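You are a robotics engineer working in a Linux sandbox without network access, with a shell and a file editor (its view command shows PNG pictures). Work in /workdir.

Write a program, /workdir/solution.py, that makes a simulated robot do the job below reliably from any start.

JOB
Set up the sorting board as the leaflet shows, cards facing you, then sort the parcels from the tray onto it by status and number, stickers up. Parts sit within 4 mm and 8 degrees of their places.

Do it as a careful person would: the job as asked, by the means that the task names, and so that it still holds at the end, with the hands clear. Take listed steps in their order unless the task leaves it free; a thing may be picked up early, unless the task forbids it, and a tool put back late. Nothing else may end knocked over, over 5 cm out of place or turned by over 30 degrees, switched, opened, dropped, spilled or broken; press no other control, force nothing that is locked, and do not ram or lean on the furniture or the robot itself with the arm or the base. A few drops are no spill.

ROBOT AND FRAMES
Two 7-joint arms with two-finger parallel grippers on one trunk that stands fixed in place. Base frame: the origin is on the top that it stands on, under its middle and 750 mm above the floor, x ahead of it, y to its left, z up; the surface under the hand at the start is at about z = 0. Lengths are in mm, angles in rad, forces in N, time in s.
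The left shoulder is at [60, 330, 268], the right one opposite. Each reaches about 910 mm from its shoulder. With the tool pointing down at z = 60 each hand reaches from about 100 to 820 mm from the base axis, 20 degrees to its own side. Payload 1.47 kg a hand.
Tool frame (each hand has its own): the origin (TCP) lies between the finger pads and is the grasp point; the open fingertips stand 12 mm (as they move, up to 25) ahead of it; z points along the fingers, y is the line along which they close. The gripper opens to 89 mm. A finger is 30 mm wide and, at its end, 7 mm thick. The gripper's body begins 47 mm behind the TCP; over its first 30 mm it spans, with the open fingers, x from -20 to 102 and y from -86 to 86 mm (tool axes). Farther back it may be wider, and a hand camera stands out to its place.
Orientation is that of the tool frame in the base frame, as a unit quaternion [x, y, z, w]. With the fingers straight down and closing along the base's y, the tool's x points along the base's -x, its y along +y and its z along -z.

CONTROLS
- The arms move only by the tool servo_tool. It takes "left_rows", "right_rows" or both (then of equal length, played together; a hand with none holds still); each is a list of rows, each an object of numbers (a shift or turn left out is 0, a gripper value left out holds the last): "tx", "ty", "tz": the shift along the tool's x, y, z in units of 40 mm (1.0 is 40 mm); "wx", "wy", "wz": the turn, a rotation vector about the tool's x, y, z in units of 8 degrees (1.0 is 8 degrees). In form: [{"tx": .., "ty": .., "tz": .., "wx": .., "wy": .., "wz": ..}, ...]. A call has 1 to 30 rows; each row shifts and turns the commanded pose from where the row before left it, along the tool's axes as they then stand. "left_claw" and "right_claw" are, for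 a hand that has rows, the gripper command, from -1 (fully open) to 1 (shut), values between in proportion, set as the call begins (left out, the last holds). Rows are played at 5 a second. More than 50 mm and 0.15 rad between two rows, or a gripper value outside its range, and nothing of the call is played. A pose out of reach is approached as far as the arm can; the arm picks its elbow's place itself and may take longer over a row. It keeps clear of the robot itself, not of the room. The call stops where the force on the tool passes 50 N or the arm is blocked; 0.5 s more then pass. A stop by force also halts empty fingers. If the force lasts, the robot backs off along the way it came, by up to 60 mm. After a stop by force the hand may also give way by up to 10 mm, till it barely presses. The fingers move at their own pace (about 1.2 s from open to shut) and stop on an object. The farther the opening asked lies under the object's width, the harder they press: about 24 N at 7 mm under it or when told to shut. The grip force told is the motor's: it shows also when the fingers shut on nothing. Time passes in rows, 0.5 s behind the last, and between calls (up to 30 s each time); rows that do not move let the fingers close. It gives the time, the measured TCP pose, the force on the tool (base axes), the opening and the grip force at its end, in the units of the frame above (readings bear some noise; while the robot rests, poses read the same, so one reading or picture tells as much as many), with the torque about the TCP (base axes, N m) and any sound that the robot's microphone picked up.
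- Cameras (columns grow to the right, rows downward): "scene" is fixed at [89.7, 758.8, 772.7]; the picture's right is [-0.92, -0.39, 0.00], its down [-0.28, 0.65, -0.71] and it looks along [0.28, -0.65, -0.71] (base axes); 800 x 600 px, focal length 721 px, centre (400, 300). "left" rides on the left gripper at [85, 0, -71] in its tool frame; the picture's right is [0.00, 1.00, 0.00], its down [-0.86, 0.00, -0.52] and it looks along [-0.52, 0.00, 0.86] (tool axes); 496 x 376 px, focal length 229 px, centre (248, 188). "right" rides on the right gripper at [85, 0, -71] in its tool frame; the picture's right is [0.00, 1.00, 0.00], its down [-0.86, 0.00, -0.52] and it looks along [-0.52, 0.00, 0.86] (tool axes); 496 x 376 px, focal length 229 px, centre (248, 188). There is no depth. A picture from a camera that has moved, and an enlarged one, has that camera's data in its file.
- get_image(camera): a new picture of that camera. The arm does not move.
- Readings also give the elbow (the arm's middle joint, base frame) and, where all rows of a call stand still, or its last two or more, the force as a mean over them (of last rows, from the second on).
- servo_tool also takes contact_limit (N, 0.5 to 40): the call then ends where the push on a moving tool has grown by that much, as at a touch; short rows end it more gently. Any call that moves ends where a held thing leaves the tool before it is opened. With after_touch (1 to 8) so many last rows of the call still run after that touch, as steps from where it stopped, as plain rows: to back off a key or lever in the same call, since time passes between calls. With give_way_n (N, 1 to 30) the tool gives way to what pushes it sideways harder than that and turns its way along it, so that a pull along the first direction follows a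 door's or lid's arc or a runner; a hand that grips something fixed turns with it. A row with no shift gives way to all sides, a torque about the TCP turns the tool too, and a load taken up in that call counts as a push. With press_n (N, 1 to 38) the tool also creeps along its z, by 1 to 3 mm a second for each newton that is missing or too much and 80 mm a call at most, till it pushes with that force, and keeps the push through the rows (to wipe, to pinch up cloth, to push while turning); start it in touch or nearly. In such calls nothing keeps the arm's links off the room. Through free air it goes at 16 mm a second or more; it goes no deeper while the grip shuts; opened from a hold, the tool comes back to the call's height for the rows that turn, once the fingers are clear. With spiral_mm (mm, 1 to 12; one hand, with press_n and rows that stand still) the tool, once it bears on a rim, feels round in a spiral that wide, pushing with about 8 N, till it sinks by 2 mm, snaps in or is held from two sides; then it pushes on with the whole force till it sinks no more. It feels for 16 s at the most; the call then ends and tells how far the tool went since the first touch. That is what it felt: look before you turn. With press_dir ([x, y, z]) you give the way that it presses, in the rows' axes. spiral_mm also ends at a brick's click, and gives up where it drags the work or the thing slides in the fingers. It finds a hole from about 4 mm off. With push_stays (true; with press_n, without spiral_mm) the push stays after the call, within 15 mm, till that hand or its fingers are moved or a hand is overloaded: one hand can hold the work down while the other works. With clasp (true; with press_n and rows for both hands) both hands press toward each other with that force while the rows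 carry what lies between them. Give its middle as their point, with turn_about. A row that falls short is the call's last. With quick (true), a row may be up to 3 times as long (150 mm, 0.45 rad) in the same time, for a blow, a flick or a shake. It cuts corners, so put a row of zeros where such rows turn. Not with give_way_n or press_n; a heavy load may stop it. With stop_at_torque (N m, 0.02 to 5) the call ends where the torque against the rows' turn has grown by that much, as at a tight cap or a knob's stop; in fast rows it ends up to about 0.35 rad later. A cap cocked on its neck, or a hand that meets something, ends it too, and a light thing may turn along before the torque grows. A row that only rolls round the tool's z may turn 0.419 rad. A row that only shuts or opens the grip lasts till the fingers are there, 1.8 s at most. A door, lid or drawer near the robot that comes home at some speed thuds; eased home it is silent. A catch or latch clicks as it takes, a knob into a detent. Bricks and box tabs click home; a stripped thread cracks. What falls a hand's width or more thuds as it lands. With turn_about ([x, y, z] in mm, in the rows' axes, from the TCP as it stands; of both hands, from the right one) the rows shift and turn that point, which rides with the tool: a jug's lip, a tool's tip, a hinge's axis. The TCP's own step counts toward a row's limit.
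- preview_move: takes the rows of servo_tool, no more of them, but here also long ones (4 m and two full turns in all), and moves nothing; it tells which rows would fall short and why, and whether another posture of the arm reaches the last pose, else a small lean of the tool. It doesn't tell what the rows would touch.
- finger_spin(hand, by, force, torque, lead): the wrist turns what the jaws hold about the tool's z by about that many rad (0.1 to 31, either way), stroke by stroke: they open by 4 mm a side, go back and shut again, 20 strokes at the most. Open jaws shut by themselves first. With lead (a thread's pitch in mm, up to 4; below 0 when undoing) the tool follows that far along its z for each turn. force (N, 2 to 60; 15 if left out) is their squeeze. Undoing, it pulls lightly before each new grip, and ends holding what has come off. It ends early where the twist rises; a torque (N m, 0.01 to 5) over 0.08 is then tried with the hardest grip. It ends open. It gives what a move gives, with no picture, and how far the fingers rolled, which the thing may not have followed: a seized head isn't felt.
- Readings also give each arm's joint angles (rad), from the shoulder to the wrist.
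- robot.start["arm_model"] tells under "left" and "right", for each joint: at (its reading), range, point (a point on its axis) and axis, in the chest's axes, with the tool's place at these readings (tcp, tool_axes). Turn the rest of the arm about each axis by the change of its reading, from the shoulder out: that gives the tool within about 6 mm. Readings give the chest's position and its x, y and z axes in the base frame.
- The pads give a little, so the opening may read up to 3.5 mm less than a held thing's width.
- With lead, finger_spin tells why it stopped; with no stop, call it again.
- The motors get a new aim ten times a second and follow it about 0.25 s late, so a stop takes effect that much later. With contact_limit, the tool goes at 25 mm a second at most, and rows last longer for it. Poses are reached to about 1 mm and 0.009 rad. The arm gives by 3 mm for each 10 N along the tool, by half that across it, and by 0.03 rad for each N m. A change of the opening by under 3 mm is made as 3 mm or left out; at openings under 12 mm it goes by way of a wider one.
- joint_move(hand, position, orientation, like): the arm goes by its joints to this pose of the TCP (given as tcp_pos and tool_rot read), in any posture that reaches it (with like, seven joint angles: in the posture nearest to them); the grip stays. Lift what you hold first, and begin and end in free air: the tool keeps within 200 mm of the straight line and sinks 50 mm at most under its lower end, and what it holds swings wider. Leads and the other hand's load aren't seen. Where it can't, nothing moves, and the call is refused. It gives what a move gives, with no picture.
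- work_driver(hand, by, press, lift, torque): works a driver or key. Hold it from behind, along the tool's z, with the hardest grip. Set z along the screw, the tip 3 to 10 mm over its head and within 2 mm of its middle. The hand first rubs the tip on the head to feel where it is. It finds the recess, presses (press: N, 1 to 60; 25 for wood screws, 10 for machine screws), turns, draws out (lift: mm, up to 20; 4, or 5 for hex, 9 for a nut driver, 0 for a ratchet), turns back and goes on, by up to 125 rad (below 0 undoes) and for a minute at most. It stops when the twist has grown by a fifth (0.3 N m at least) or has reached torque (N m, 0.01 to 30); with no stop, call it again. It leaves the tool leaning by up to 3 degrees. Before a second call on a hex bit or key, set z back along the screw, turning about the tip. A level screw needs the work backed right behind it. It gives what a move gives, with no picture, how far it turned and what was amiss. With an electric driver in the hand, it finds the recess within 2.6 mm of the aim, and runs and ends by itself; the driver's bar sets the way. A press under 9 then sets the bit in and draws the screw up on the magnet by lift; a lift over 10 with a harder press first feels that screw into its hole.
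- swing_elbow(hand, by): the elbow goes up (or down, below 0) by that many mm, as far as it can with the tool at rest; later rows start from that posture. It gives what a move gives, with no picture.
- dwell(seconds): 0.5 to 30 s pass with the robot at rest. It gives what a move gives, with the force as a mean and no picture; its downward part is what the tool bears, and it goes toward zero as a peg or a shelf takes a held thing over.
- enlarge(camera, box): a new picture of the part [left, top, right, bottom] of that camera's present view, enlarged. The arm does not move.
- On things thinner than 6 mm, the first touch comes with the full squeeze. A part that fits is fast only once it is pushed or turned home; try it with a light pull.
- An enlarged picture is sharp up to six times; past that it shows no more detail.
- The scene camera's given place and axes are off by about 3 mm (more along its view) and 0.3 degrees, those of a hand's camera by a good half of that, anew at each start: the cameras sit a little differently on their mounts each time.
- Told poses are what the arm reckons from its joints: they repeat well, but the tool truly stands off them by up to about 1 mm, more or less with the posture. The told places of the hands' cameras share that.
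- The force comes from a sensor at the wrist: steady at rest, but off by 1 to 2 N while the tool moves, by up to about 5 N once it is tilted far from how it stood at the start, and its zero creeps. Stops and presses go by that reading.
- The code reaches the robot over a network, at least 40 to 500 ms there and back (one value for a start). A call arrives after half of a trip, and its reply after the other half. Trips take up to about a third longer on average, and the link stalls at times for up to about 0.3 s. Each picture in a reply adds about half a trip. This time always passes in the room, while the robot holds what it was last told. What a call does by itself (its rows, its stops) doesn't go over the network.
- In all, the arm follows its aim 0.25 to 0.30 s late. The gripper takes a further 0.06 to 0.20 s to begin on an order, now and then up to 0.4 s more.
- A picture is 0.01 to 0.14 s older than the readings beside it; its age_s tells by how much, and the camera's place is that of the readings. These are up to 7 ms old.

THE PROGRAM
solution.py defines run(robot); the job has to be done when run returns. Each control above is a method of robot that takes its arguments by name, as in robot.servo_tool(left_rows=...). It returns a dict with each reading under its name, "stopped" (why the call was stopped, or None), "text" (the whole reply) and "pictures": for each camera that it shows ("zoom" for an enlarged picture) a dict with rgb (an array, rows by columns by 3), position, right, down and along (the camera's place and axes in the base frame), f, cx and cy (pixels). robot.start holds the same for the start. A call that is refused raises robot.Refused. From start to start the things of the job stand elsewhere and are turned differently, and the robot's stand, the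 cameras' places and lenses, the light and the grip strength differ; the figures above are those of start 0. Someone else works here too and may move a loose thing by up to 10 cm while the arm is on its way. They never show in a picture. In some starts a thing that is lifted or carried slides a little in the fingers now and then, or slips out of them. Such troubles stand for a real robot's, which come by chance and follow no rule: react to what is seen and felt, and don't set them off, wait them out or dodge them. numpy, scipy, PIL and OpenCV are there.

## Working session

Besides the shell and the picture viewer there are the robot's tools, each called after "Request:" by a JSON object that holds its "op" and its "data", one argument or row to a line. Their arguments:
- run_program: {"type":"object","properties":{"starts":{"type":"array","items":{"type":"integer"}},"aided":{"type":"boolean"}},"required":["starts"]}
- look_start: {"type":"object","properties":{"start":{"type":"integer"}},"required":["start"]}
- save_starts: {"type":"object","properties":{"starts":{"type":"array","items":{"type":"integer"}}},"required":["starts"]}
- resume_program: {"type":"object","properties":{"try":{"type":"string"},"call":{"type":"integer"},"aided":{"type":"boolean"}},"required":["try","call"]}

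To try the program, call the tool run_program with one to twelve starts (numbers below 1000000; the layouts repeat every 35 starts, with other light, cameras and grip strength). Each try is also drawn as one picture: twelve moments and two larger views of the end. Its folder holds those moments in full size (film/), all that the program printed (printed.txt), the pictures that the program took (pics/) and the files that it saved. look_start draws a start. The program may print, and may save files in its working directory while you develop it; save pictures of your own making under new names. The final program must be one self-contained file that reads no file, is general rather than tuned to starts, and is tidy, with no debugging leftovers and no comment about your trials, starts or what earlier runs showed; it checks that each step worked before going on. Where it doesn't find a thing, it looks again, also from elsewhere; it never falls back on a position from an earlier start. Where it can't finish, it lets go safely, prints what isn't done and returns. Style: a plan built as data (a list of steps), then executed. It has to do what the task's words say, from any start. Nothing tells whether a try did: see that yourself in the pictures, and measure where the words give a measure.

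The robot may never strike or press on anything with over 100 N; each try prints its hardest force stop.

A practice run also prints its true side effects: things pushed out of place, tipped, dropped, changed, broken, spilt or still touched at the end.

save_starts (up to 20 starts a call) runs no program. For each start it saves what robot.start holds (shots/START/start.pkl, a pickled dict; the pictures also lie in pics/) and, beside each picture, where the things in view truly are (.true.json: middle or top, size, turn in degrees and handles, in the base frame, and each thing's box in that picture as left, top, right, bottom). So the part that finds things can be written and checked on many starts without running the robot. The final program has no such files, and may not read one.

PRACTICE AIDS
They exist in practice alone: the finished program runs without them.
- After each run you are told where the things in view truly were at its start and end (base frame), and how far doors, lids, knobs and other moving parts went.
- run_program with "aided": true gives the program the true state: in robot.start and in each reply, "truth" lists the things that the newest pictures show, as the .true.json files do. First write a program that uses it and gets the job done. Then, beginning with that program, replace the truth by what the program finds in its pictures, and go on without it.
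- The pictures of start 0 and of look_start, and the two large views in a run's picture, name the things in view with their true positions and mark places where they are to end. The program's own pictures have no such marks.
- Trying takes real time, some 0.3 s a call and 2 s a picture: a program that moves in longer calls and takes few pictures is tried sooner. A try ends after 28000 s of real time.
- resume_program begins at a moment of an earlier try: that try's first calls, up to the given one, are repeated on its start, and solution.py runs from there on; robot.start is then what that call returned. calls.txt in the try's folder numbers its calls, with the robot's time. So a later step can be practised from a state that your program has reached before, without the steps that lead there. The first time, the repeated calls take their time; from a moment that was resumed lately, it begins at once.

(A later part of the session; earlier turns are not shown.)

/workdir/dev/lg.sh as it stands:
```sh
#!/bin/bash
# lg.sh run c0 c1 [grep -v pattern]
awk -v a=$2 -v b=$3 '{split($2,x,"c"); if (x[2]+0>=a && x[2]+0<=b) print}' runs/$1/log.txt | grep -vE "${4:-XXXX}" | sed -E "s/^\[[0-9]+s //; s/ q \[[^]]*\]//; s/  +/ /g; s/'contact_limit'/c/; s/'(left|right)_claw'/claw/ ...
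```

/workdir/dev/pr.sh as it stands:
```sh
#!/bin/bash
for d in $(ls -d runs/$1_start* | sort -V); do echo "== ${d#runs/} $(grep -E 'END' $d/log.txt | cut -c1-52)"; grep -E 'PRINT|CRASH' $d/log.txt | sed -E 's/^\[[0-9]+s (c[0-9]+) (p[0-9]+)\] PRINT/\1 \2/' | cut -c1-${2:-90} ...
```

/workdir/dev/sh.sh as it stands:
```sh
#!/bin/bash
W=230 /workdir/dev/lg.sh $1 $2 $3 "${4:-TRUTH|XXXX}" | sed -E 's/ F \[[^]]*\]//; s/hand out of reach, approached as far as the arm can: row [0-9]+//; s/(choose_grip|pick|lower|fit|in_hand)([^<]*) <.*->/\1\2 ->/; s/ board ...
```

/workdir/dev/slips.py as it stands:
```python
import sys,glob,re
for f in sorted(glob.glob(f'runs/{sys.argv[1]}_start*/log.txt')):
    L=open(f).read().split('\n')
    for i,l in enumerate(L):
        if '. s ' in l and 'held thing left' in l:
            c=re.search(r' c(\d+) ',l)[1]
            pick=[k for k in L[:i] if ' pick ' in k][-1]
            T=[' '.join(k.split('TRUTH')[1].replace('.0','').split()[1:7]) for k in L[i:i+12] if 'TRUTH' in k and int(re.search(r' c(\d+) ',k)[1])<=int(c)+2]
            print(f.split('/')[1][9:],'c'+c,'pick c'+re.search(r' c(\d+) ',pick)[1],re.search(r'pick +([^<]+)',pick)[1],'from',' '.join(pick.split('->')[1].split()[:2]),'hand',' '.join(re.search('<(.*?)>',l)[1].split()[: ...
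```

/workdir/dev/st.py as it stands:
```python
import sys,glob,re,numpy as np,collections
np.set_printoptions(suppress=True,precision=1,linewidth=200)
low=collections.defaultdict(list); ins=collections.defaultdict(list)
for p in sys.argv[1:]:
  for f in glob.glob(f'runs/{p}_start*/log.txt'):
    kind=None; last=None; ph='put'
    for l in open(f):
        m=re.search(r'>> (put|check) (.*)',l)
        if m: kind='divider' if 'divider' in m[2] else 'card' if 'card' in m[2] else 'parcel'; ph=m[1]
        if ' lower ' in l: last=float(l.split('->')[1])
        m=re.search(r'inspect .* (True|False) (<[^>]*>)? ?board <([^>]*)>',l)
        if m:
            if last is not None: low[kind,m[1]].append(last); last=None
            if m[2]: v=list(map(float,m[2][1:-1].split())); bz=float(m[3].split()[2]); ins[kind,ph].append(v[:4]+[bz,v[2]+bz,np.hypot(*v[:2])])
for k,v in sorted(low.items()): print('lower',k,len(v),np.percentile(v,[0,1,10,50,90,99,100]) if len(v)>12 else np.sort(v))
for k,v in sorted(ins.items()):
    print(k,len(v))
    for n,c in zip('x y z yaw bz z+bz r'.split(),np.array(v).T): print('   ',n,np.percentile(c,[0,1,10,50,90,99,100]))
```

Request:
{"op": "run_program", "data": {
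  "starts": [30,172,189,143,147,186,181,174,170,142,66,62]
}}

```text
start 30: the program ran to its end; ended at 1027 s after 722 calls; force stops 0; side effects: none; picture: runs/050_start30/film.png
truly, at the start (base frame, mm): sorting board middle [364.0, -94.0, 16.0], turned -88.0 degrees; short divider middle [298.0, -366.0, 31.0], turned -87.0 degrees; short divider middle [300.0, -400.0, 31.0], turned -87.0 degrees; short divider middle [302.0, -434.0, 31.0], turned -87.0 degrees; short divider middle [304.0, -468.0, 31.0], turned -87.0 degrees; short divider middle [306.0, -502.0, 31.0], turned -87.0 degrees; lane card middle [509.0, -466.0, 43.0], turned -87.0 degrees; lane card middle [466.0, -381.0, 43.0], turned -87.0 degrees; lane card middle [504.0, -379.0, 43.0], turned -87.0 degrees; lane card middle [471.0, -469.0, 43.0], turned -87.0 degrees; small parcel middle [461.0, 193.0, 25.0], turned -91.0 degrees; small parcel middle [249.0, 349.0, 22.0], turned -86.0 degrees; small parcel middle [249.0, 193.0, 28.0], turned -91.0 degrees; small parcel middle [461.0, 271.0, 25.0], turned -94.0 degrees; small parcel middle [461.0, 427.0, 21.0], turned -93.0 degrees; small parcel middle [355.0, 349.0, 27.0], turned -88.0 degrees
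truly, at the end (base frame, mm): sorting board middle [364.0, -94.0, 16.0], turned -88.0 degrees; short divider middle [345.0, 105.0, 37.0], turned -88.0 degrees; short divider middle [348.0, 6.0, 37.0], turned -88.0 degrees; short divider middle [350.0, -95.0, 37.0], turned -88.0 degrees; short divider middle [354.0, -194.0, 37.0], turned -88.0 degrees; short divider middle [357.0, -295.0, 37.0], turned -88.0 degrees; lane card middle [504.0, 62.0, 49.0], turned -88.0 degrees; lane card middle [507.0, -40.0, 49.0], turned -88.0 degrees; lane card middle [511.0, -139.0, 49.0], turned -88.0 degrees; lane card middle [513.0, -239.0, 49.0], turned -89.0 degrees; small parcel middle [433.0, 58.0, 35.0], turned -88.0 degrees; small parcel middle [348.0, 55.0, 32.0], turned -89.0 degrees; small parcel middle [264.0, 53.0, 38.0], turned -89.0 degrees; small parcel middle [434.0, -42.0, 35.0], turned -86.0 degrees; small parcel middle [351.0, -44.0, 31.0], turned -88.0 degrees; small parcel middle [267.0, -47.0, 37.0], turned -87.0 degrees

start 172: the program ran to its end; ended at 1306 s after 800 calls; force stops 0; side effects: none; picture: runs/050_start172/film.png
truly, at the start (base frame, mm): sorting board middle [346.0, -99.0, 16.0], turned -92.0 degrees; short divider middle [345.0, -364.0, 31.0], turned -92.0 degrees; short divider middle [343.0, -398.0, 31.0], turned -92.0 degrees; short divider middle [342.0, -432.0, 31.0], turned -92.0 degrees; short divider middle [340.0, -466.0, 31.0], turned -92.0 degrees; short divider middle [339.0, -500.0, 31.0], turned -92.0 degrees; lane card middle [545.0, -484.0, 43.0], turned -92.0 degrees; lane card middle [511.0, -395.0, 43.0], turned -92.0 degrees; lane card middle [549.0, -397.0, 43.0], turned -92.0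 degrees; lane card middle [507.0, -483.0, 43.0], turned -92.0 degrees; small parcel middle [461.0, 193.0, 25.0], turned -91.0 degrees; small parcel middle [249.0, 349.0, 22.0], turned -86.0 degrees; small parcel middle [249.0, 193.0, 28.0], turned -91.0 degrees; small parcel middle [461.0, 271.0, 25.0], turned -94.0 degrees; small parcel middle [461.0, 427.0, 21.0], turned -93.0 degrees; small parcel middle [355.0, 349.0, 27.0], turned -88.0 degrees
truly, at the end (base frame, mm): sorting board middle [346.0, -99.0, 16.0], turned -92.0 degrees; short divider middle [341.0, 102.0, 37.0], turned -92.0 degrees; short divider middle [336.0, 2.0, 37.0], turned -92.0 degrees; short divider middle [333.0, -98.0, 37.0], turned -92.0 degrees; short divider middle [329.0, -198.0, 37.0], turned -92.0 degrees; short divider middle [325.0, -298.0, 37.0], turned -92.0 degrees; lane card middle [497.0, 46.0, 49.0], turned -92.0 degrees; lane card middle [494.0, -55.0, 49.0], turned -92.0 degrees; lane card middle [489.0, -154.0, 49.0], turned -92.0 degrees; lane card middle [484.0, -255.0, 49.0], turned -92.0 degrees; small parcel middle [425.0, 48.0, 35.0], turned -92.0 degrees; small parcel middle [340.0, 52.0, 32.0], turned -93.0 degrees; small parcel middle [257.0, 54.0, 38.0], turned -92.0 degrees; small parcel middle [421.0, -51.0, 35.0], turned -92.0 degrees; small parcel middle [336.0, -49.0, 31.0], turned -92.0 degrees; small parcel middle [252.0, -45.0, 37.0], turned -93.0 degrees

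start 189: the program ran to its end; ended at 915 s after 698 calls; force stops 0; side effects: none; picture: runs/050_start189/film.png
truly, at the start (base frame, mm): sorting board middle [326.0, -186.0, 16.0], turned -91.0 degrees; short divider middle [282.0, -456.0, 31.0], turned -91.0 degrees; short divider middle [281.0, -490.0, 31.0], turned -91.0 degrees; short divider middle [281.0, -524.0, 31.0], turned -91.0 degrees; short divider middle [280.0, -558.0, 31.0], turned -91.0 degrees; short divider middle [280.0, -592.0, 31.0], turned -91.0 degrees; lane card middle [485.0, -570.0, 43.0], turned -91.0 degrees; lane card middle [448.0, -482.0, 43.0], turned -91.0 degrees; lane card middle [486.0, -482.0, 43.0], turned -91.0 degrees; lane card middle [447.0, -570.0, 43.0], turned -91.0 degrees; small parcel middle [461.0, 93.0, 25.0], turned -91.0 degrees; small parcel middle [564.0, 221.0, 21.0], turned -151.0 degrees; small parcel middle [461.0, 327.0, 21.0], turned -93.0 degrees; small parcel middle [355.0, 249.0, 27.0], turned -88.0 degrees; small parcel middle [355.0, 171.0, 24.0], turned -91.0 degrees; small parcel middle [355.0, 327.0, 20.0], turned -93.0 degrees
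truly, at the end (base frame, mm): sorting board middle [326.0, -186.0, 16.0], turned -91.0 degrees; short divider middle [315.0, 14.0, 37.0], turned -91.0 degrees; short divider middle [315.0, -86.0, 37.0], turned -91.0 degrees; short divider middle [313.0, -186.0, 37.0], turned -91.0 degrees; short divider middle [311.0, -286.0, 37.0], turned -92.0 degrees; short divider middle [309.0, -386.0, 37.0], turned -91.0 degrees; lane card middle [473.0, -39.0, 49.0], turned -91.0 degrees; lane card middle [472.0, -139.0, 49.0], turned -91.0 degrees; lane card middle [469.0, -241.0, 49.0], turned -91.0 degrees; lane card middle [467.0, -340.0, 49.0], turned -91.0 degrees; small parcel middle [401.0, -39.0, 35.0], turned -91.0 degrees; small parcel middle [317.0, -37.0, 32.0], turned -93.0 degrees; small parcel middle [232.0, -35.0, 38.0], turned -91.0 degrees; small parcel middle [399.0, -138.0, 35.0], turned -89.0 degrees; small parcel middle [316.0, -137.0, 31.0], turned -90.0 degrees; small parcel middle [231.0, -135.0, 37.0], turned -90.0 degrees

start 143: the program ran to its end; ended at 1215 s after 694 calls; force stops 0; side effects: none; picture: runs/050_start143/film.png
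truly, at the start (base frame, mm): sorting board middle [317.0, 1.0, 16.0], turned -89.0 degrees; short divider middle [337.0, -264.0, 31.0], turned -88.0 degrees; short divider middle [339.0, -298.0, 31.0], turned -88.0 degrees; short divider middle [340.0, -332.0, 31.0], turned -88.0 degrees; short divider middle [342.0, -365.0, 31.0], turned -88.0 degrees; short divider middle [343.0, -399.0, 31.0], turned -88.0 degrees; lane card middle [547.0, -367.0, 43.0], turned -88.0 degrees; lane card middle [505.0, -281.0, 43.0], turned -88.0 degrees; lane card middle [543.0, -279.0, 43.0], turned -88.0 degrees; lane card middle [509.0, -368.0, 43.0], turned -88.0 degrees; small parcel middle [461.0, 293.0, 25.0], turned -91.0 degrees; small parcel middle [249.0, 449.0, 22.0], turned -86.0 degrees; small parcel middle [249.0, 293.0, 28.0], turned -91.0 degrees; small parcel middle [461.0, 371.0, 25.0], turned -94.0 degrees; small parcel middle [461.0, 527.0, 21.0], turned -93.0 degrees; small parcel middle [355.0, 449.0, 27.0], turned -88.0 degrees
truly, at the end (base frame, mm): sorting board middle [317.0, 1.0, 16.0], turned -89.0 degrees; short divider middle [300.0, 202.0, 37.0], turned -89.0 degrees; short divider middle [302.0, 101.0, 37.0], turned -89.0 degrees; short divider middle [305.0, 1.0, 37.0], turned -89.0 degrees; short divider middle [306.0, -99.0, 37.0], turned -89.0 degrees; short divider middle [308.0, -199.0, 37.0], turned -89.0 degrees; lane card middle [459.0, 154.0, 49.0], turned -89.0 degrees; lane card middle [462.0, 53.0, 49.0], turned -89.0 degrees; lane card middle [463.0, -46.0, 49.0], turned -89.0 degrees; lane card middle [465.0, -146.0, 49.0], turned -89.0 degrees; small parcel middle [387.0, 153.0, 35.0], turned -89.0 degrees; small parcel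 middle [303.0, 151.0, 32.0], turned -89.0 degrees; small parcel middle [219.0, 150.0, 38.0], turned -89.0 degrees; small parcel middle [390.0, 53.0, 35.0], turned -89.0 degrees; small parcel middle [305.0, 51.0, 31.0], turned -89.0 degrees; small parcel middle [221.0, 50.0, 37.0], turned -89.0 degrees

start 147: the program ran to its end; ended at 926 s after 716 calls; force stops 0; side effects: none; picture: runs/050_start147/film.png
truly, at the start (base frame, mm): sorting board middle [336.0, -187.0, 16.0], turned -90.0 degrees; short divider middle [264.0, -475.0, 31.0], turned -87.0 degrees; short divider middle [266.0, -509.0, 31.0], turned -87.0 degrees; short divider middle [268.0, -543.0, 31.0], turned -87.0 degrees; short divider middle [270.0, -577.0, 31.0], turned -87.0 degrees; short divider middle [272.0, -611.0, 31.0], turned -87.0 degrees; lane card middle [475.0, -574.0, 43.0], turned -87.0 degrees; lane card middle [432.0, -489.0, 43.0], turned -87.0 degrees; lane card middle [470.0, -486.0, 43.0], turned -87.0 degrees; lane card middle [437.0, -577.0, 43.0], turned -87.0 degrees; small parcel middle [461.0, 93.0, 25.0], turned -91.0 degrees; small parcel middle [249.0, 249.0, 22.0], turned -86.0 degrees; small parcel middle [249.0, 93.0, 28.0], turned -91.0 degrees; small parcel middle [461.0, 171.0, 25.0], turned -94.0 degrees; small parcel middle [461.0, 327.0, 21.0], turned -93.0 degrees; small parcel middle [355.0, 249.0, 27.0], turned -88.0 degrees
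truly, at the end (base frame, mm): sorting board middle [336.0, -187.0, 16.0], turned -90.0 degrees; short divider middle [324.0, 13.0, 37.0], turned -90.0 degrees; short divider middle [323.0, -87.0, 37.0], turned -90.0 degrees; short divider middle [323.0, -187.0, 37.0], turned -90.0 degrees; short divider middle [323.0, -288.0, 37.0], turned -90.0 degrees; short divider middle [323.0, -387.0, 37.0], turned -90.0 degrees; lane card middle [481.0, -138.0, 49.0], turned -90.0 degrees; lane card middle [480.0, -238.0, 49.0], turned -91.0 degrees; lane card middle [480.0, -337.0, 49.0], turned -90.0 degrees; small parcel middle [409.0, -38.0, 35.0], turned -90.0 degrees; small parcel middle [326.0, -37.0, 32.0], turned -90.0 degrees; small parcel middle [242.0, -37.0, 38.0], turned -90.0 degrees; small parcel middle [409.0, -137.0, 35.0], turned -90.0 degrees; small parcel middle [325.0, -138.0, 31.0], turned -90.0 degrees; small parcel middle [241.0, -137.0, 37.0], turned -90.0 degrees; small parcel middle [408.0, -237.0, 34.0], turned -90.0 degrees

start 186: the program ran to its end; ended at 1106 s after 761 calls; force stops 0; side effects: none; picture: runs/050_start186/film.png
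truly, at the start (base frame, mm): sorting board middle [285.0, -5.0, 16.0], turned 2.0 degrees; short divider middle [320.0, -268.0, 31.0], turned -85.0 degrees; short divider middle [323.0, -302.0, 31.0], turned -85.0 degrees; short divider middle [326.0, -336.0, 31.0], turned -85.0 degrees; short divider middle [328.0, -370.0, 31.0], turned -85.0 degrees; short divider middle [331.0, -403.0, 31.0], turned -85.0 degrees; lane card middle [533.0, -363.0, 43.0], turned -85.0 degrees; lane card middle [488.0, -278.0, 43.0], turned -85.0 degrees; lane card middle [526.0, -275.0, 43.0], turned -85.0 degrees; lane card middle [496.0, -366.0, 43.0], turned -85.0 degrees; small parcel middle [461.0, 293.0, 25.0], turned -91.0 degrees; small parcel middle [249.0, 449.0, 22.0], turned -86.0 degrees; small parcel middle [249.0, 293.0, 28.0], turned -91.0 degrees; small parcel middle [461.0, 371.0, 25.0], turned -94.0 degrees; small parcel middle [461.0, 527.0, 21.0], turned -93.0 degrees; small parcel middle [355.0, 449.0, 27.0], turned -88.0 degrees
truly, at the end (base frame, mm): sorting board middle [285.0, -5.0, 16.0], turned 2.0 degrees; short divider middle [85.0, -25.0, 37.0], turned 2.0 degrees; short divider middle [186.0, -21.0, 37.0], turned 2.0 degrees; short divider middle [286.0, -17.0, 37.0], turned 2.0 degrees; short divider middle [386.0, -14.0, 37.0], turned 2.0 degrees; short divider middle [486.0, -8.0, 37.0], turned 2.0 degrees; lane card middle [130.0, 134.0, 49.0], turned 2.0 degrees; lane card middle [229.0, 137.0, 49.0], turned 2.0 degrees; lane card middle [329.0, 142.0, 49.0], turned 2.0 degrees; lane card middle [429.0, 147.0, 49.0], turned 3.0 degrees; small parcel middle [132.0, 62.0, 35.0], turned 3.0 degrees; small parcel middle [137.0, -23.0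, 32.0], turned 1.0 degrees; small parcel middle [139.0, -106.0, 38.0], turned 3.0 degrees; small parcel middle [233.0, 66.0, 35.0], turned 3.0 degrees; small parcel middle [236.0, -20.0, 31.0], turned 2.0 degrees; small parcel middle [239.0, -104.0, 37.0], turned 3.0 degrees

start 181: the program ran to its end; ended at 1021 s after 721 calls; force stops 0; side effects: none; picture: runs/050_start181/film.png
truly, at the start (base frame, mm): sorting board middle [310.0, 28.0, 16.0], turned 1.0 degrees; short divider middle [329.0, -276.0, 31.0], turned -85.0 degrees; short divider middle [332.0, -310.0, 31.0], turned -85.0 degrees; short divider middle [334.0, -344.0, 31.0], turned -85.0 degrees; short divider middle [337.0, -377.0, 31.0], turned -85.0 degrees; short divider middle [340.0, -411.0, 31.0], turned -85.0 degrees; lane card middle [542.0, -371.0, 43.0], turned -85.0 degrees; lane card middle [497.0, -287.0, 43.0], turned -85.0 degrees; lane card middle [535.0, -284.0, 43.0], turned -85.0 degrees; lane card middle [504.0, -374.0, 43.0], turned -85.0 degrees; small parcel middle [461.0, 293.0, 25.0], turned -91.0 degrees; small parcel middle [249.0, 449.0, 22.0], turned -86.0 degrees; small parcel middle [249.0, 293.0, 28.0], turned -91.0 degrees; small parcel middle [656.0, 406.0, 21.0], turned -22.0 degrees; small parcel middle [461.0, 527.0, 21.0], turned -93.0 degrees; small parcel middle [355.0, 449.0, 27.0], turned -88.0 degrees
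truly, at the end (base frame, mm): sorting board middle [310.0, 28.0, 16.0], turned 1.0 degrees; short divider middle [110.0, 13.0, 37.0], turned 1.0 degrees; short divider middle [211.0, 13.0, 37.0], turned 1.0 degrees; short divider middle [310.0, 15.0, 37.0], turned 0.0 degrees; short divider middle [410.0, 16.0, 37.0], turned 1.0 degrees; short divider middle [510.0, 16.0, 37.0], turned 1.0 degrees; lane card middle [159.0, 171.0, 49.0], turned 0.0 degrees; lane card middle [259.0, 172.0, 49.0], turned 1.0 degrees; lane card middle [359.0, 173.0, 49.0], turned 1.0 degrees; lane card middle [459.0, 174.0, 49.0], turned 0.0 degrees; small parcel middle [159.0, 99.0, 35.0], turned 0.0 degrees; small parcel middle [160.0, 14.0, 32.0], turned 0.0 degrees; small parcel middle [161.0, -69.0, 38.0], turned 0.0 degrees; small parcel middle [260.0, 100.0, 35.0], turned 1.0 degrees; small parcel middle [260.0, 16.0, 31.0], turned 1.0 degrees; small parcel middle [260.0, -69.0, 37.0], turned 1.0 degrees

start 174: the program ran to its end; ended at 915 s after 715 calls; force stops 0; side effects: none; picture: runs/050_start174/film.png
truly, at the start (base frame, mm): sorting board middle [354.0, -39.0, 16.0], turned -88.0 degrees; short divider middle [298.0, -318.0, 31.0], turned -89.0 degrees; short divider middle [299.0, -352.0, 31.0], turned -89.0 degrees; short divider middle [300.0, -386.0, 31.0], turned -89.0 degrees; short divider middle [301.0, -420.0, 31.0], turned -89.0 degrees; short divider middle [302.0, -454.0, 31.0], turned -89.0 degrees; lane card middle [506.0, -425.0, 43.0], turned -89.0 degrees; lane card middle [466.0, -338.0, 43.0], turned -89.0 degrees; lane card middle [504.0, -337.0, 43.0], turned -89.0 degrees; lane card middle [468.0, -426.0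, 43.0], turned -89.0 degrees; small parcel middle [461.0, 243.0, 25.0], turned -91.0 degrees; small parcel middle [249.0, 399.0, 22.0], turned -86.0 degrees; small parcel middle [249.0, 243.0, 28.0], turned -91.0 degrees; small parcel middle [461.0, 321.0, 25.0], turned -94.0 degrees; small parcel middle [461.0, 477.0, 21.0], turned -93.0 degrees; small parcel middle [355.0, 399.0, 27.0], turned -88.0 degrees
truly, at the end (base frame, mm): sorting board middle [354.0, -39.0, 16.0], turned -88.0 degrees; short divider middle [333.0, 160.0, 37.0], turned -88.0 degrees; short divider middle [337.0, 59.0, 37.0], turned -88.0 degrees; short divider middle [341.0, -40.0, 37.0], turned -88.0 degrees; short divider middle [345.0, -140.0, 37.0], turned -88.0 degrees; short divider middle [348.0, -240.0, 37.0], turned -88.0 degrees; lane card middle [493.0, 116.0, 49.0], turned -88.0 degrees; lane card middle [496.0, 16.0, 49.0], turned -88.0 degrees; lane card middle [500.0, -84.0, 49.0], turned -88.0 degrees; lane card middle [503.0, -185.0, 49.0], turned -88.0 degrees; small parcel middle [421.0, 113.0, 35.0], turned -88.0 degrees; small parcel middle [337.0, 110.0, 32.0], turned -88.0 degrees; small parcel middle [252.0, 106.0, 38.0], turned -88.0 degrees; small parcel middle [424.0, 13.0, 35.0], turned -87.0 degrees; small parcel middle [340.0, 10.0, 31.0], turned -88.0 degrees; small parcel middle [256.0, 6.0, 37.0], turned -87.0 degrees

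start 170: the program ran to its end; ended at 984 s after 744 calls; force stops 0; side effects: none; picture: runs/050_start170/film.png
truly, at the start (base frame, mm): sorting board middle [364.0, -94.0, 16.0], turned -88.0 degrees; short divider middle [298.0, -366.0, 31.0], turned -87.0 degrees; short divider middle [300.0, -400.0, 31.0], turned -87.0 degrees; short divider middle [302.0, -434.0, 31.0], turned -87.0 degrees; short divider middle [304.0, -468.0, 31.0], turned -87.0 degrees; short divider middle [306.0, -502.0, 31.0], turned -87.0 degrees; lane card middle [509.0, -466.0, 43.0], turned -87.0 degrees; lane card middle [466.0, -381.0, 43.0], turned -87.0 degrees; lane card middle [504.0, -379.0, 43.0], turned -87.0 degrees; lane card middle [471.0, -469.0, 43.0], turned -87.0 degrees; small parcel middle [461.0, 193.0, 25.0], turned -91.0 degrees; small parcel middle [249.0, 349.0, 22.0], turned -86.0 degrees; small parcel middle [249.0, 193.0, 28.0], turned -91.0 degrees; small parcel middle [461.0, 271.0, 25.0], turned -94.0 degrees; small parcel middle [461.0, 427.0, 21.0], turned -93.0 degrees; small parcel middle [355.0, 349.0, 27.0], turned -88.0 degrees
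truly, at the end (base frame, mm): sorting board middle [364.0, -94.0, 16.0], turned -88.0 degrees; short divider middle [345.0, 105.0, 37.0], turned -88.0 degrees; short divider middle [348.0, 5.0, 37.0], turned -88.0 degrees; short divider middle [351.0, -94.0, 37.0], turned -88.0 degrees; short divider middle [354.0, -195.0, 37.0], turned -88.0 degrees; short divider middle [357.0, -294.0, 37.0], turned -88.0 degrees; lane card middle [505.0, 60.0, 49.0], turned -88.0 degrees; lane card middle [507.0, -39.0, 49.0], turned -88.0 degrees; lane card middle [510.0, -140.0, 49.0], turned -88.0 degrees; lane card middle [513.0, -240.0, 49.0], turned -88.0 degrees; small parcel middle [432.0, 58.0, 35.0], turned -88.0 degrees; small parcel middle [349.0, 56.0, 32.0], turned -88.0 degrees; small parcel middle [265.0, 53.0, 38.0], turned -88.0 degrees; small parcel middle [435.0, -42.0, 35.0], turned -89.0 degrees; small parcel middle [351.0, -45.0, 31.0], turned -88.0 degrees; small parcel middle [267.0, -48.0, 37.0], turned -89.0 degrees

start 142: the program ran to its end; ended at 977 s after 688 calls; force stops 0; side effects: none; picture: runs/050_start142/film.png
truly, at the start (base frame, mm): sorting board middle [276.0, 0.0, 16.0], turned -93.0 degrees; short divider middle [313.0, -275.0, 31.0], turned -88.0 degrees; short divider middle [314.0, -309.0, 31.0], turned -88.0 degrees; short divider middle [315.0, -343.0, 31.0], turned -88.0 degrees; short divider middle [317.0, -377.0, 31.0], turned -88.0 degrees; short divider middle [318.0, -411.0, 31.0], turned -88.0 degrees; lane card middle [522.0, -379.0, 43.0], turned -88.0 degrees; lane card middle [480.0, -293.0, 43.0], turned -88.0 degrees; lane card middle [518.0, -291.0, 43.0], turned -88.0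 degrees; lane card middle [484.0, -381.0, 43.0], turned -88.0 degrees; small parcel middle [461.0, 293.0, 25.0], turned -91.0 degrees; small parcel middle [249.0, 449.0, 22.0], turned -86.0 degrees; small parcel middle [249.0, 293.0, 28.0], turned -91.0 degrees; small parcel middle [468.0, 365.0, 25.0], turned 85.0 degrees; small parcel middle [461.0, 527.0, 21.0], turned -93.0 degrees; small parcel middle [355.0, 449.0, 27.0], turned -88.0 degrees
truly, at the end (base frame, mm): sorting board middle [276.0, 0.0, 16.0], turned -93.0 degrees; short divider middle [272.0, 200.0, 37.0], turned -93.0 degrees; short divider middle [267.0, 100.0, 37.0], turned -92.0 degrees; short divider middle [263.0, 0.0, 37.0], turned -93.0 degrees; short divider middle [257.0, -100.0, 37.0], turned -93.0 degrees; short divider middle [254.0, -199.0, 37.0], turned -93.0 degrees; lane card middle [428.0, 143.0, 49.0], turned -93.0 degrees; lane card middle [423.0, 43.0, 49.0], turned -92.0 degrees; lane card middle [418.0, -58.0, 49.0], turned -93.0 degrees; lane card middle [413.0, -157.0, 49.0], turned -93.0 degrees; small parcel middle [357.0, 146.0, 35.0], turned -93.0 degrees; small parcel middle [272.0, 150.0, 32.0], turned -92.0 degrees; small parcel middle [188.0, 154.0, 38.0], turned -93.0 degrees; small parcel middle [350.0, 45.0, 35.0], turned -93.0 degrees; small parcel middle [267.0, 50.0, 31.0], turned -92.0 degrees; small parcel middle [184.0, 54.0, 37.0], turned -93.0 degrees

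start 66: the program ran to its end; ended at 957 s after 724 calls; force stops 0; side effects: none; picture: runs/050_start66/film.png
truly, at the start (base frame, mm): sorting board middle [348.0, 2.0, 16.0], turned -87.0 degrees; short divider middle [330.0, -276.0, 31.0], turned -86.0 degrees; short divider middle [332.0, -310.0, 31.0], turned -86.0 degrees; short divider middle [334.0, -344.0, 31.0], turned -86.0 degrees; short divider middle [337.0, -378.0, 31.0], turned -86.0 degrees; short divider middle [339.0, -412.0, 31.0], turned -86.0 degrees; lane card middle [542.0, -373.0, 43.0], turned -86.0 degrees; lane card middle [498.0, -288.0, 43.0], turned -86.0 degrees; lane card middle [536.0, -286.0, 43.0], turned -86.0 degrees; lane card middle [504.0, -376.0, 43.0], turned -86.0 degrees; small parcel middle [461.0, 293.0, 25.0], turned -91.0 degrees; small parcel middle [249.0, 449.0, 22.0], turned -86.0 degrees; small parcel middle [249.0, 293.0, 28.0], turned -91.0 degrees; small parcel middle [461.0, 371.0, 25.0], turned -94.0 degrees; small parcel middle [461.0, 527.0, 21.0], turned -93.0 degrees; small parcel middle [355.0, 449.0, 27.0], turned -88.0 degrees
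truly, at the end (base frame, mm): sorting board middle [348.0, 2.0, 16.0], turned -87.0 degrees; short divider middle [326.0, 201.0, 37.0], turned -87.0 degrees; short divider middle [331.0, 100.0, 37.0], turned -87.0 degrees; short divider middle [335.0, 0.0, 37.0], turned -87.0 degrees; short divider middle [340.0, -99.0, 37.0], turned -87.0 degrees; short divider middle [346.0, -199.0, 37.0], turned -88.0 degrees; lane card middle [486.0, 158.0, 49.0], turned -87.0 degrees; lane card middle [491.0, 58.0, 49.0], turned -87.0 degrees; lane card middle [495.0, -42.0, 49.0], turned -87.0 degrees; lane card middle [499.0, -142.0, 49.0], turned -87.0 degrees; small parcel middle [414.0, 155.0, 35.0], turned -87.0 degrees; small parcel middle [330.0, 151.0, 32.0], turned -89.0 degrees; small parcel middle [245.0, 148.0, 38.0], turned -88.0 degrees; small parcel middle [419.0, 54.0, 35.0], turned -85.0 degrees; small parcel middle [335.0, 52.0, 31.0], turned -86.0 degrees; small parcel middle [250.0, 47.0, 37.0], turned -86.0 degrees

start 62: the program ran to its end; ended at 1003 s after 688 calls; force stops 0; side effects: none; picture: runs/050_start62/film.png
truly, at the start (base frame, mm): sorting board middle [324.0, 55.0, 16.0], turned -91.0 degrees; short divider middle [292.0, -209.0, 31.0], turned -89.0 degrees; short divider middle [292.0, -243.0, 31.0], turned -89.0 degrees; short divider middle [293.0, -277.0, 31.0], turned -89.0 degrees; short divider middle [293.0, -311.0, 31.0], turned -89.0 degrees; short divider middle [294.0, -345.0, 31.0], turned -89.0 degrees; lane card middle [498.0, -317.0, 43.0], turned -89.0 degrees; lane card middle [459.0, -230.0, 43.0], turned -89.0 degrees; lane card middle [497.0, -229.0, 43.0], turned -89.0 degrees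; lane card middle [460.0, -318.0, 43.0], turned -89.0 degrees; small parcel middle [411.0, 343.0, 25.0], turned -91.0 degrees; small parcel middle [199.0, 499.0, 22.0], turned -86.0 degrees; small parcel middle [199.0, 343.0, 28.0], turned -91.0 degrees; small parcel middle [411.0, 421.0, 25.0], turned -94.0 degrees; small parcel middle [411.0, 577.0, 21.0], turned -93.0 degrees; small parcel middle [305.0, 499.0, 27.0], turned -88.0 degrees
truly, at the end (base frame, mm): sorting board middle [324.0, 55.0, 16.0], turned -91.0 degrees; short divider middle [315.0, 256.0, 37.0], turned -91.0 degrees; short divider middle [314.0, 156.0, 37.0], turned -91.0 degrees; short divider middle [312.0, 56.0, 37.0], turned -91.0 degrees; short divider middle [310.0, -45.0, 37.0], turned -91.0 degrees; short divider middle [309.0, -144.0, 37.0], turned -91.0 degrees; lane card middle [472.0, 202.0, 49.0], turned -91.0 degrees; lane card middle [470.0, 103.0, 49.0], turned -91.0 degrees; lane card middle [468.0, 3.0, 49.0], turned -91.0 degrees; lane card middle [466.0, -96.0, 49.0], turned -91.0 degrees; small parcel middle [400.0, 204.0, 35.0], turned -91.0 degrees; small parcel middle [315.0, 205.0, 32.0], turned -91.0 degrees; small parcel middle [233.0, 207.0, 38.0], turned -92.0 degrees; small parcel middle [399.0, 104.0, 35.0], turned -91.0 degrees; small parcel middle [313.0, 106.0, 31.0], turned -91.0 degrees; small parcel middle [230.0, 106.0, 37.0], turned -91.0 degrees
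```

```bash
cd /workdir; dev/pr.sh 050 110; for r in runs/050_*; do echo -n "$r: "; grep -E "^\S+ \S+ \S+ +(lower|>> put)" $r/log.txt | awk '/>> put/{n=$0; sub(/.*put +/,"",n)} /lower/{if ($NF>3) c[n]=c[n] " " $NF} END{for(k in c) printf "%s:%s; ", k, c[k]; print ""}'; grep camera_mount $r/log.txt | sed 's/.*-> //' | tr '\n' ' '; echo; done; python3 dev/st.py 050 | tail -20; python3 dev/slips.py 050 | tail
```

```text
== 050_start30 [1027s c722 p276] END real 1647.31 cpu 79.73 16:11:0
c582 p195 red parcel 2: the red parcel 2 isn't where it was
c603 p203 red parcel 2: stopped in row 6 (left hand): the held thing left the tool; the commanded pose is now 
c722 p276 Done.
== 050_start62 [1003s c688 p262] END real 1644.35 cpu 74.97 16:11:1
c688 p262 Done.
== 050_start66 [957s c724 p274] END real 1690.71 cpu 81.45 16:11:42
c145 p47 divider 4: stopped in row 9 (right hand): the held thing left the tool; the commanded pose is now the
c192 p63 divider 5: stopped in row 9 (right hand): the held thing left the tool; the commanded pose is now the
c724 p274 Done.
== 050_start142 [977s c688 p262] END real 1673.63 cpu 75.44 16:11:40
c688 p262 Done.
== 050_start143 [1215s c694 p262] END real 1893.90 cpu 79.55 16:10:4
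c694 p262 Done.
== 050_start147 [926s c716 p277] END real 1571.99 cpu 80.01 16:10:42
c716 p277 Done.
== 050_start170 [984s c744 p281] END real 1649.19 cpu 78.52 16:11:10
c77 p25 divider 1: it doesn't sit in its place
c603 p200 red parcel 1: stopped in row 6 (left hand): the held thing left the tool; the commanded pose is now 
c628 p209 red parcel 1: stopped in row 5 (left hand): the held thing left the tool; the commanded pose is now 
c744 p281 Done.
== 050_start172 [1306s c800 p300] END real 2024.25 cpu 84.81 16:10:4
c140 p42 divider 3: stopped in row 5 (right hand): the held thing left the tool; the commanded pose is now the
c160 p49 divider 3: stopped in row 6 (right hand): the held thing left the tool; the commanded pose is now the
c327 p107 green card: it had fallen over
c491 p164 blue parcel 1: stopped in row 5 (left hand): the held thing left the tool; the commanded pose is now
c800 p300 Done.
== 050_start174 [915s c715 p272] END real 1573.00 cpu 78.47 16:11:42
c540 p181 green parcel 3: stopped in row 6 (left hand): the held thing left the tool; the commanded pose is no
c715 p272 Done.
== 050_start181 [1021s c721 p276] END real 1779.45 cpu 78.22 16:11:3
c721 p276 Done.
== 050_start186 [1106s c759 p290] END real 1798.40 cpu 81.63 16:11:0
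c263 p88 green card: stopped in row 14 (right hand): the held thing left the tool; the commanded pose is now t
c460 p155 blue parcel 2: stopped in row 5 (left hand): the held thing left the tool; the commanded pose is now
c586 p199 green parcel 3: the green parcel 3 isn't where it was
c759 p290 Done.
== 050_start189 [915s c698 p262] END real 1551.05 cpu 78.70 16:10:42
c698 p262 Done.
runs/050_start142: 
(<-0.3 0.4 -3.4 0.1 0.2 -0.0>, <277.0 -0.5 -0.1 -2.6 0.0 0.0>) (<1.0 -0.7 -3.1 -0.1 -0.0 -0.1>, <275.9 -0.2 -0.1 -2.6 0.0 0.0>) 
runs/050_start143: divider 4: 26.53; 
(<-0.7 0.8 -4.8 -0.1 -0.1 -0.1>, <316.5 1.0 -0.1 0.9 0.0 0.0>) (<-1.7 -1.1 1.3 -0.0 -0.1 0.0>, <317.1 2.0 0.0 1.1 0.0 0.0>) 
runs/050_start147: 
(<0.7 -2.2 -0.7 0.0 0.1 -0.1>, <335.6 -187.4 0.0 -0.3 0.0 0.0>) (<-3.6 1.8 0.8 0.1 -0.0 -0.2>, <336.3 -186.8 -0.0 -0.3 0.0 0.0>) 
runs/050_start170: divider 1: 5.17 9.35; 
(<0.6 1.6 -5.1 0.0 0.1 0.2>, <363.4 -93.9 -0.1 1.6 0.0 0.0>) (<1.2 1.1 0.2 0.0 0.2 -0.1>, <363.7 -93.4 -0.0 1.7 0.0 0.0>) 
runs/050_start172: divider 2: 13.08 15.40; [544s c319 p106] >> put_back  tumbled green card <335.4 -47.5 84.3 -2.2 -0.0 -0.0>: 4.82; 
(<-1.1 1.1 -1.4 0.1 0.1 -0.2>, <345.8 -98.4 -0.0 -2.2 0.0 0.0>) (<-0.8 -0.4 -0.9 0.0 -0.1 -0.0>, <346.2 -98.0 -0.0 -2.2 0.0 0.0>) 
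runs/050_start174: yellow parcel 3: 3.02; 
(<-1.0 -0.2 -1.6 -0.0 -0.1 0.0>, <352.7 -40.2 -0.0 2.1 0.0 0.0>) (<0.9 1.0 1.5 -0.1 0.0 0.1>, <352.5 -39.7 0.0 2.3 0.0 0.0>) 
runs/050_start181: blue parcel 1: 3.33; divider 2: 15.88; 
(<0.5 1.1 -0.1 -0.1 -0.0 -0.1>, <310.1 28.4 -0.0 90.6 0.0 0.0>) (<-0.7 -1.2 -1.7 0.0 -0.1 0.0>, <310.0 27.8 -0.0 90.5 0.0 0.0>) 
runs/050_start186: divider 5: 3.98; 
(<-0.6 0.3 -2.4 -0.0 0.0 0.1>, <285.6 -4.2 -0.0 92.3 0.0 0.0>) (<1.1 -1.4 -3.0 -0.0 0.1 -0.0>, <284.8 -4.3 -0.0 92.5 0.0 0.0>) 
runs/050_start189: blue parcel 1: 3.13; red parcel 2: 9.04; 
(<-1.6 1.4 -0.7 0.1 0.1 -0.0>, <325.2 -186.5 -0.0 -1.4 0.0 0.0>) (<-0.5 0.3 -1.2 -0.1 -0.2 0.0>, <325.5 -186.6 -0.0 -1.4 0.0 0.0>) 
runs/050_start30: 
(<0.7 -0.6 -0.8 0.1 0.1 0.0>, <363.3 -93.9 -0.0 1.5 0.0 0.0>) (<0.9 -1.6 -3.5 0.1 0.1 -0.2>, <364.2 -93.5 -0.0 1.5 0.0 0.0>) 
runs/050_start62: 
(<0.2 0.7 1.0 0.0 0.1 -0.1>, <324.5 55.0 0.0 -1.0 0.0 0.0>) (<0.5 1.0 0.3 -0.1 -0.1 -0.2>, <324.6 54.8 0.0 -1.1 0.0 0.0>) 
runs/050_start66: divider 5: 6.86; 
(<-0.3 2.0 -3.5 0.1 0.1 0.2>, <348.5 1.7 -0.1 2.8 0.0 0.0>) (<-1.9 1.0 -2.3 0.1 0.1 -0.2>, <347.8 1.1 -0.1 2.7 0.0 0.0>) 
    yaw [-0.4 -0.4 -0.2  0.   0.2  0.6  0.6]
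    bz [0. 0. 0. 0. 0. 0. 0.]
    z+bz [-1.9 -1.8 -1.3 -0.5  0.1  0.3  0.3]
    r [0.1 0.1 0.3 0.6 1.4 1.7 1.7]
('divider', 'put') 60
    x [-1.8 -1.5 -0.7  0.1  0.9  1.9  2.7]
    y [-0.8 -0.8 -0.5  0.1  0.6  0.9  0.9]
    z [-1.6 -1.3 -1.  -0.7 -0.3  0.3  0.4]
    yaw [-0.4 -0.3 -0.2 -0.   0.2  0.3  0.4]
    bz [0. 0. 0. 0. 0. 0. 0.]
    z+bz [-1.6 -1.3 -1.  -0.7 -0.3  0.3  0.4]
    r [0.1 0.2 0.2 0.6 1.3 2.2 2.7]
('parcel', 'put') 372
    x [-1.3 -1.2 -0.4  0.7  1.5  2.3  3.1]
    y [-1.5 -1.4 -0.8 -0.2  0.5  1.1  1.8]
    z [-4.5 -3.7 -3.3 -2.2 -0.4  0.7  1.8]
    yaw [-1.2 -0.7 -0.3  0.   0.3  1.   2.7]
    bz [0. 0. 0. 0. 0. 0. 0.]
    z+bz [-4.5 -3.7 -3.3 -2.2 -0.4  0.7  1.8]
    r [0.1 0.2 0.4 0.9 1.6 2.4 3.1]
170 c626 pick c621 red parcel 1  from <460.5 347.4 hand 439.8 -242.0 136.9 1.8 row 5  []
172 c137 pick c136 divider  from <342.5 -431.2 hand 394.8 -433.2 126.9 -1.9 row 5  []
172 c158 pick c156 divider  from <342.5 -430.8 hand 391.5 -321.6 141.8 -2.6 row 6  []
172 c489 pick c485 blue parcel 1  from <460.1 270.1 hand 421.7 -51.1 138.6 -2.1 row 5 thud []
174 c538 pick c537 green parcel 3  from <249.2 319.5 hand 249.4 319.9 143.5 -0.1 row 6  []
186 c261 pick c259 green card  from <525.8 -275.6 hand 403.5 -44.2 168.3 -30.3 row 14  []
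186 c458 pick c453 blue parcel 2  from <461.6 526.5 hand 234.9 -17.9 138.1 -88.1 row 5 thud []
30 c601 pick c600 red parcel 2  from <385.6 245.8 hand 386.0 246.5 136.5 8.1 row 6  []
66 c143 pick c141 divider  from <336.4 -378.2 hand 391.4 -211.0 140.6 3.4 row 9  []
66 c190 pick c188 divider  from <338.5 -412.2 hand 396.1 -256.0 141.5 2.7 row 9  []
```

```bash
cd /workdir; ls runs/050_start147/film; grep -E "inspect .* False" runs/050_start{147,181}/log.txt | cut -c1-120; W=150 dev/sh.sh 050_start172 284 328 "TRUTH| fit|bfit" | cut -c1-150; cat dev/mont.py | head -30
```

```text
00_0s.png
01_40s.png
02_78s.png
03_117s.png
04_170s.png
05_237s.png
06_300s.png
07_417s.png
08_574s.png
09_707s.png
10_832s.png
11_926s.png
c285 p94] . s r 1 {claw: 0.46} <510 -394.3 131.9 87.7 -0.2 -0.2> w 23.60 0
c286 p94] . s r 2 <509.9 -392.8 109.7 87.7 0.2 0> w 23.60 0
c287 p94] . s r 9 {c: 6} <510.5 -393.5 72.1 87.6 0.2 0> w 23.60 0
c288 p94] . s r 1 {claw: 1} <510.4 -393.5 72.1 87.1 0.2 0> w 4.80 26
c288 p94] pick blue card -> <510.4 -393.5 79 87.6 0 0>
c289 p94] . s r 5 <510.6 -394.3 168.8 87.2 0.2 0> w 4.80 26
c290 p94] . s r 20 <441.2 -52.8 169.5 87.2 0.1 0.1> w 4.80 26
c292 p95] . s r 5 <492.6 -54.1 167.8 87.2 0.1 0.1> w 4.80 26
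c293 p96] in_hand blue card -> <-0.5 0.6 0.4 0.2 -0.2 0>
c294 p96] . s r 2 <492.2 -53 145.8 87.7 0.1 0.1> w 4.80 26
c295 p96] . s r 9 {c: 6} <493.4 -53.7 106.6 87.6 0.1 0.1> w 4.80 26
c296 p96] . s r 21 {c: 4} <493.7 -53.9 83.8 87.6 0.1 0.1> w 4.80 26 stopped in row 17 TOUCH
c296 p96] lower -> -0.15
c297 p96] . s r 1 {claw: 0.49} <493.7 -53.9 83.8 87.6 0.1 0.1> w 22.80 0
c298 p96] . s r 3 <493.4 -53.9 135 87.7 0 0> w 22.80 0
c299 p96] . s r 1 {claw: -1} <493.4 -53.7 134.9 87.7 0.1 0.1> w 88.80 0
c300 p96] . s r 2 <493.2 -53.5 220.8 87.7 0 -0.2> w 88.80 0
c301 p96] . j r 0 <312.9 -49.3 301.2 0 -23.9 0.1> w 88.80 0
c304 p99] inspect blue card True <0.3 -1.4 -0.4 0 0 0>
c304 p99] >> put green card
c305 p99] . j r 0 <347.1 -437.8 389.3 0 -16.1 0> w 88.80 0
c309 p102] . s r 4 <350.7 -348 388.9 0.1 -16 -0.1> w 88.80 0
c310 p103] find green card -> (tumbled green card, <547.7 -394.9 79.8 87.7 0 0>)
c310 p103] >> stand_up tumbled green card <547.7 -394.9 79.8 87.7 0 0>
c311 p103] . j r 0 <485.2 -394.7 389.2 0.1 -16 0> w 88.80 0
c313 p105] choose_grip tumbled green card -> (1.69, right, <0 0 0 0 0 0>, 0)
c314 p105] . s r 15 <547.9 -395.3 140.6 -92.3 0.2 0> w 88.80 0
c316 p106] . s r 1 {claw: np.float64(0.42)} <547.8 -395.2 140.3 -92.3 0.2 0> w 25.60 0
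c317 p106] . s r 2 <547.2 -395 117.9 -92.3 -0.2 0.1> w 25.60 0
c318 p106] . s r 9 {c: 6} <548.6 -395.1 79 -92.3 -0.2 0.1> w 25.60 0
c319 p106] . s r 1 {claw: 1} <548.6 -395.1 79.1 -92.3 -0.2 0.1> w 4.80 27
c319 p106] pick tumbled green card -> <547.7 -394.9 79.8 -92.3 0 0>
c319 p106] >> put_back tumbled green card <335.4 -47.5 84.3 -2.2 0 0>
c320 p106] . s r 5 <548.7 -395.2 174.9 -92.3 0.2 0.1> w 4.80 26
c321 p106] . s r 23 <335.9 -46.4 172.3 -2.5 -0.3 -0.1> w 4.80 26
c322 p107] in_hand tumbled green card -> NONE
c323 p107] . s r 15 {c: 6} <335.3 -46.7 106.7 -1.9 -0.3 -0.1> w 4.80 26
c324 p107] . s r 22 {c: 4} <335.6 -46.5 88.4 -2.1 -0.1 0.3> w 4.80 26 stopped in row 16 TOUCH
c324 p107] lower -> 4.82
c325 p107] . s r 1 {claw: 0.42} <335.6 -46.4 88.4 -2.1 -0.1 0.3> w 26.00 0
c326 p107] . s r 3 <335.1 -46.6 135.6 -2.1 -0.2 0.3> w 26.00 0
c327 p107] . s r 1 {claw: -1} <335.2 -46.5 135.2 -2.1 -0.1 0.3> w 88.80 0
c327 p107] PRINT green card: it had fallen over
c327 p107] >> put green card
c328 p107] . s r 2 <335.4 -46.4 219.4 -2.1 -0.2 0.3> w 88.80 0
import pickle,sys,numpy as np,cv2,json
def load(i): return pickle.load(open(f'shots/{i}/start.pkl','rb'))
for g in range(0,20,6):
    ims=[]
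    for i in range(g,g+6):
        if i>=20: ims.append(np.zeros((480,640,3),np.uint8)); continue
        s=load(i); im=cv2.resize(s['pictures']['scene']['rgb'],(640,480),interpolation=cv2.INTER_AREA)
        cv2.putText(im,str(i),(5,25),0,1,(255,255,0),2); ims.append(im)
    m=np.vstack([np.hstack(ims[:3]),np.hstack(ims[3:])])
    cv2.imwrite(f'dev/m{g}.png',m[...,::-1])
for i in range(20):
    s=load(i); T=json.load(open(f'shots/{i}/pics/000_scene.true.json'))['things']
    print(i,'cam',s['pictures']['scene']['position'],s['pictures']['scene']['f'],s['pictures']['scene']['rgb'].shape,s['pictures']['left']['f'],s['pictures']['right']['f'],s['left_tcp_pos'],s['right_tcp_pos'],s['chest position'])
    for n in sorted(set(t['name'] for t in T)):
        print('    ',n,[(*[int(x) for x in t['centre']],int(t['yaw'])) for t in T if t['name']==n])
```

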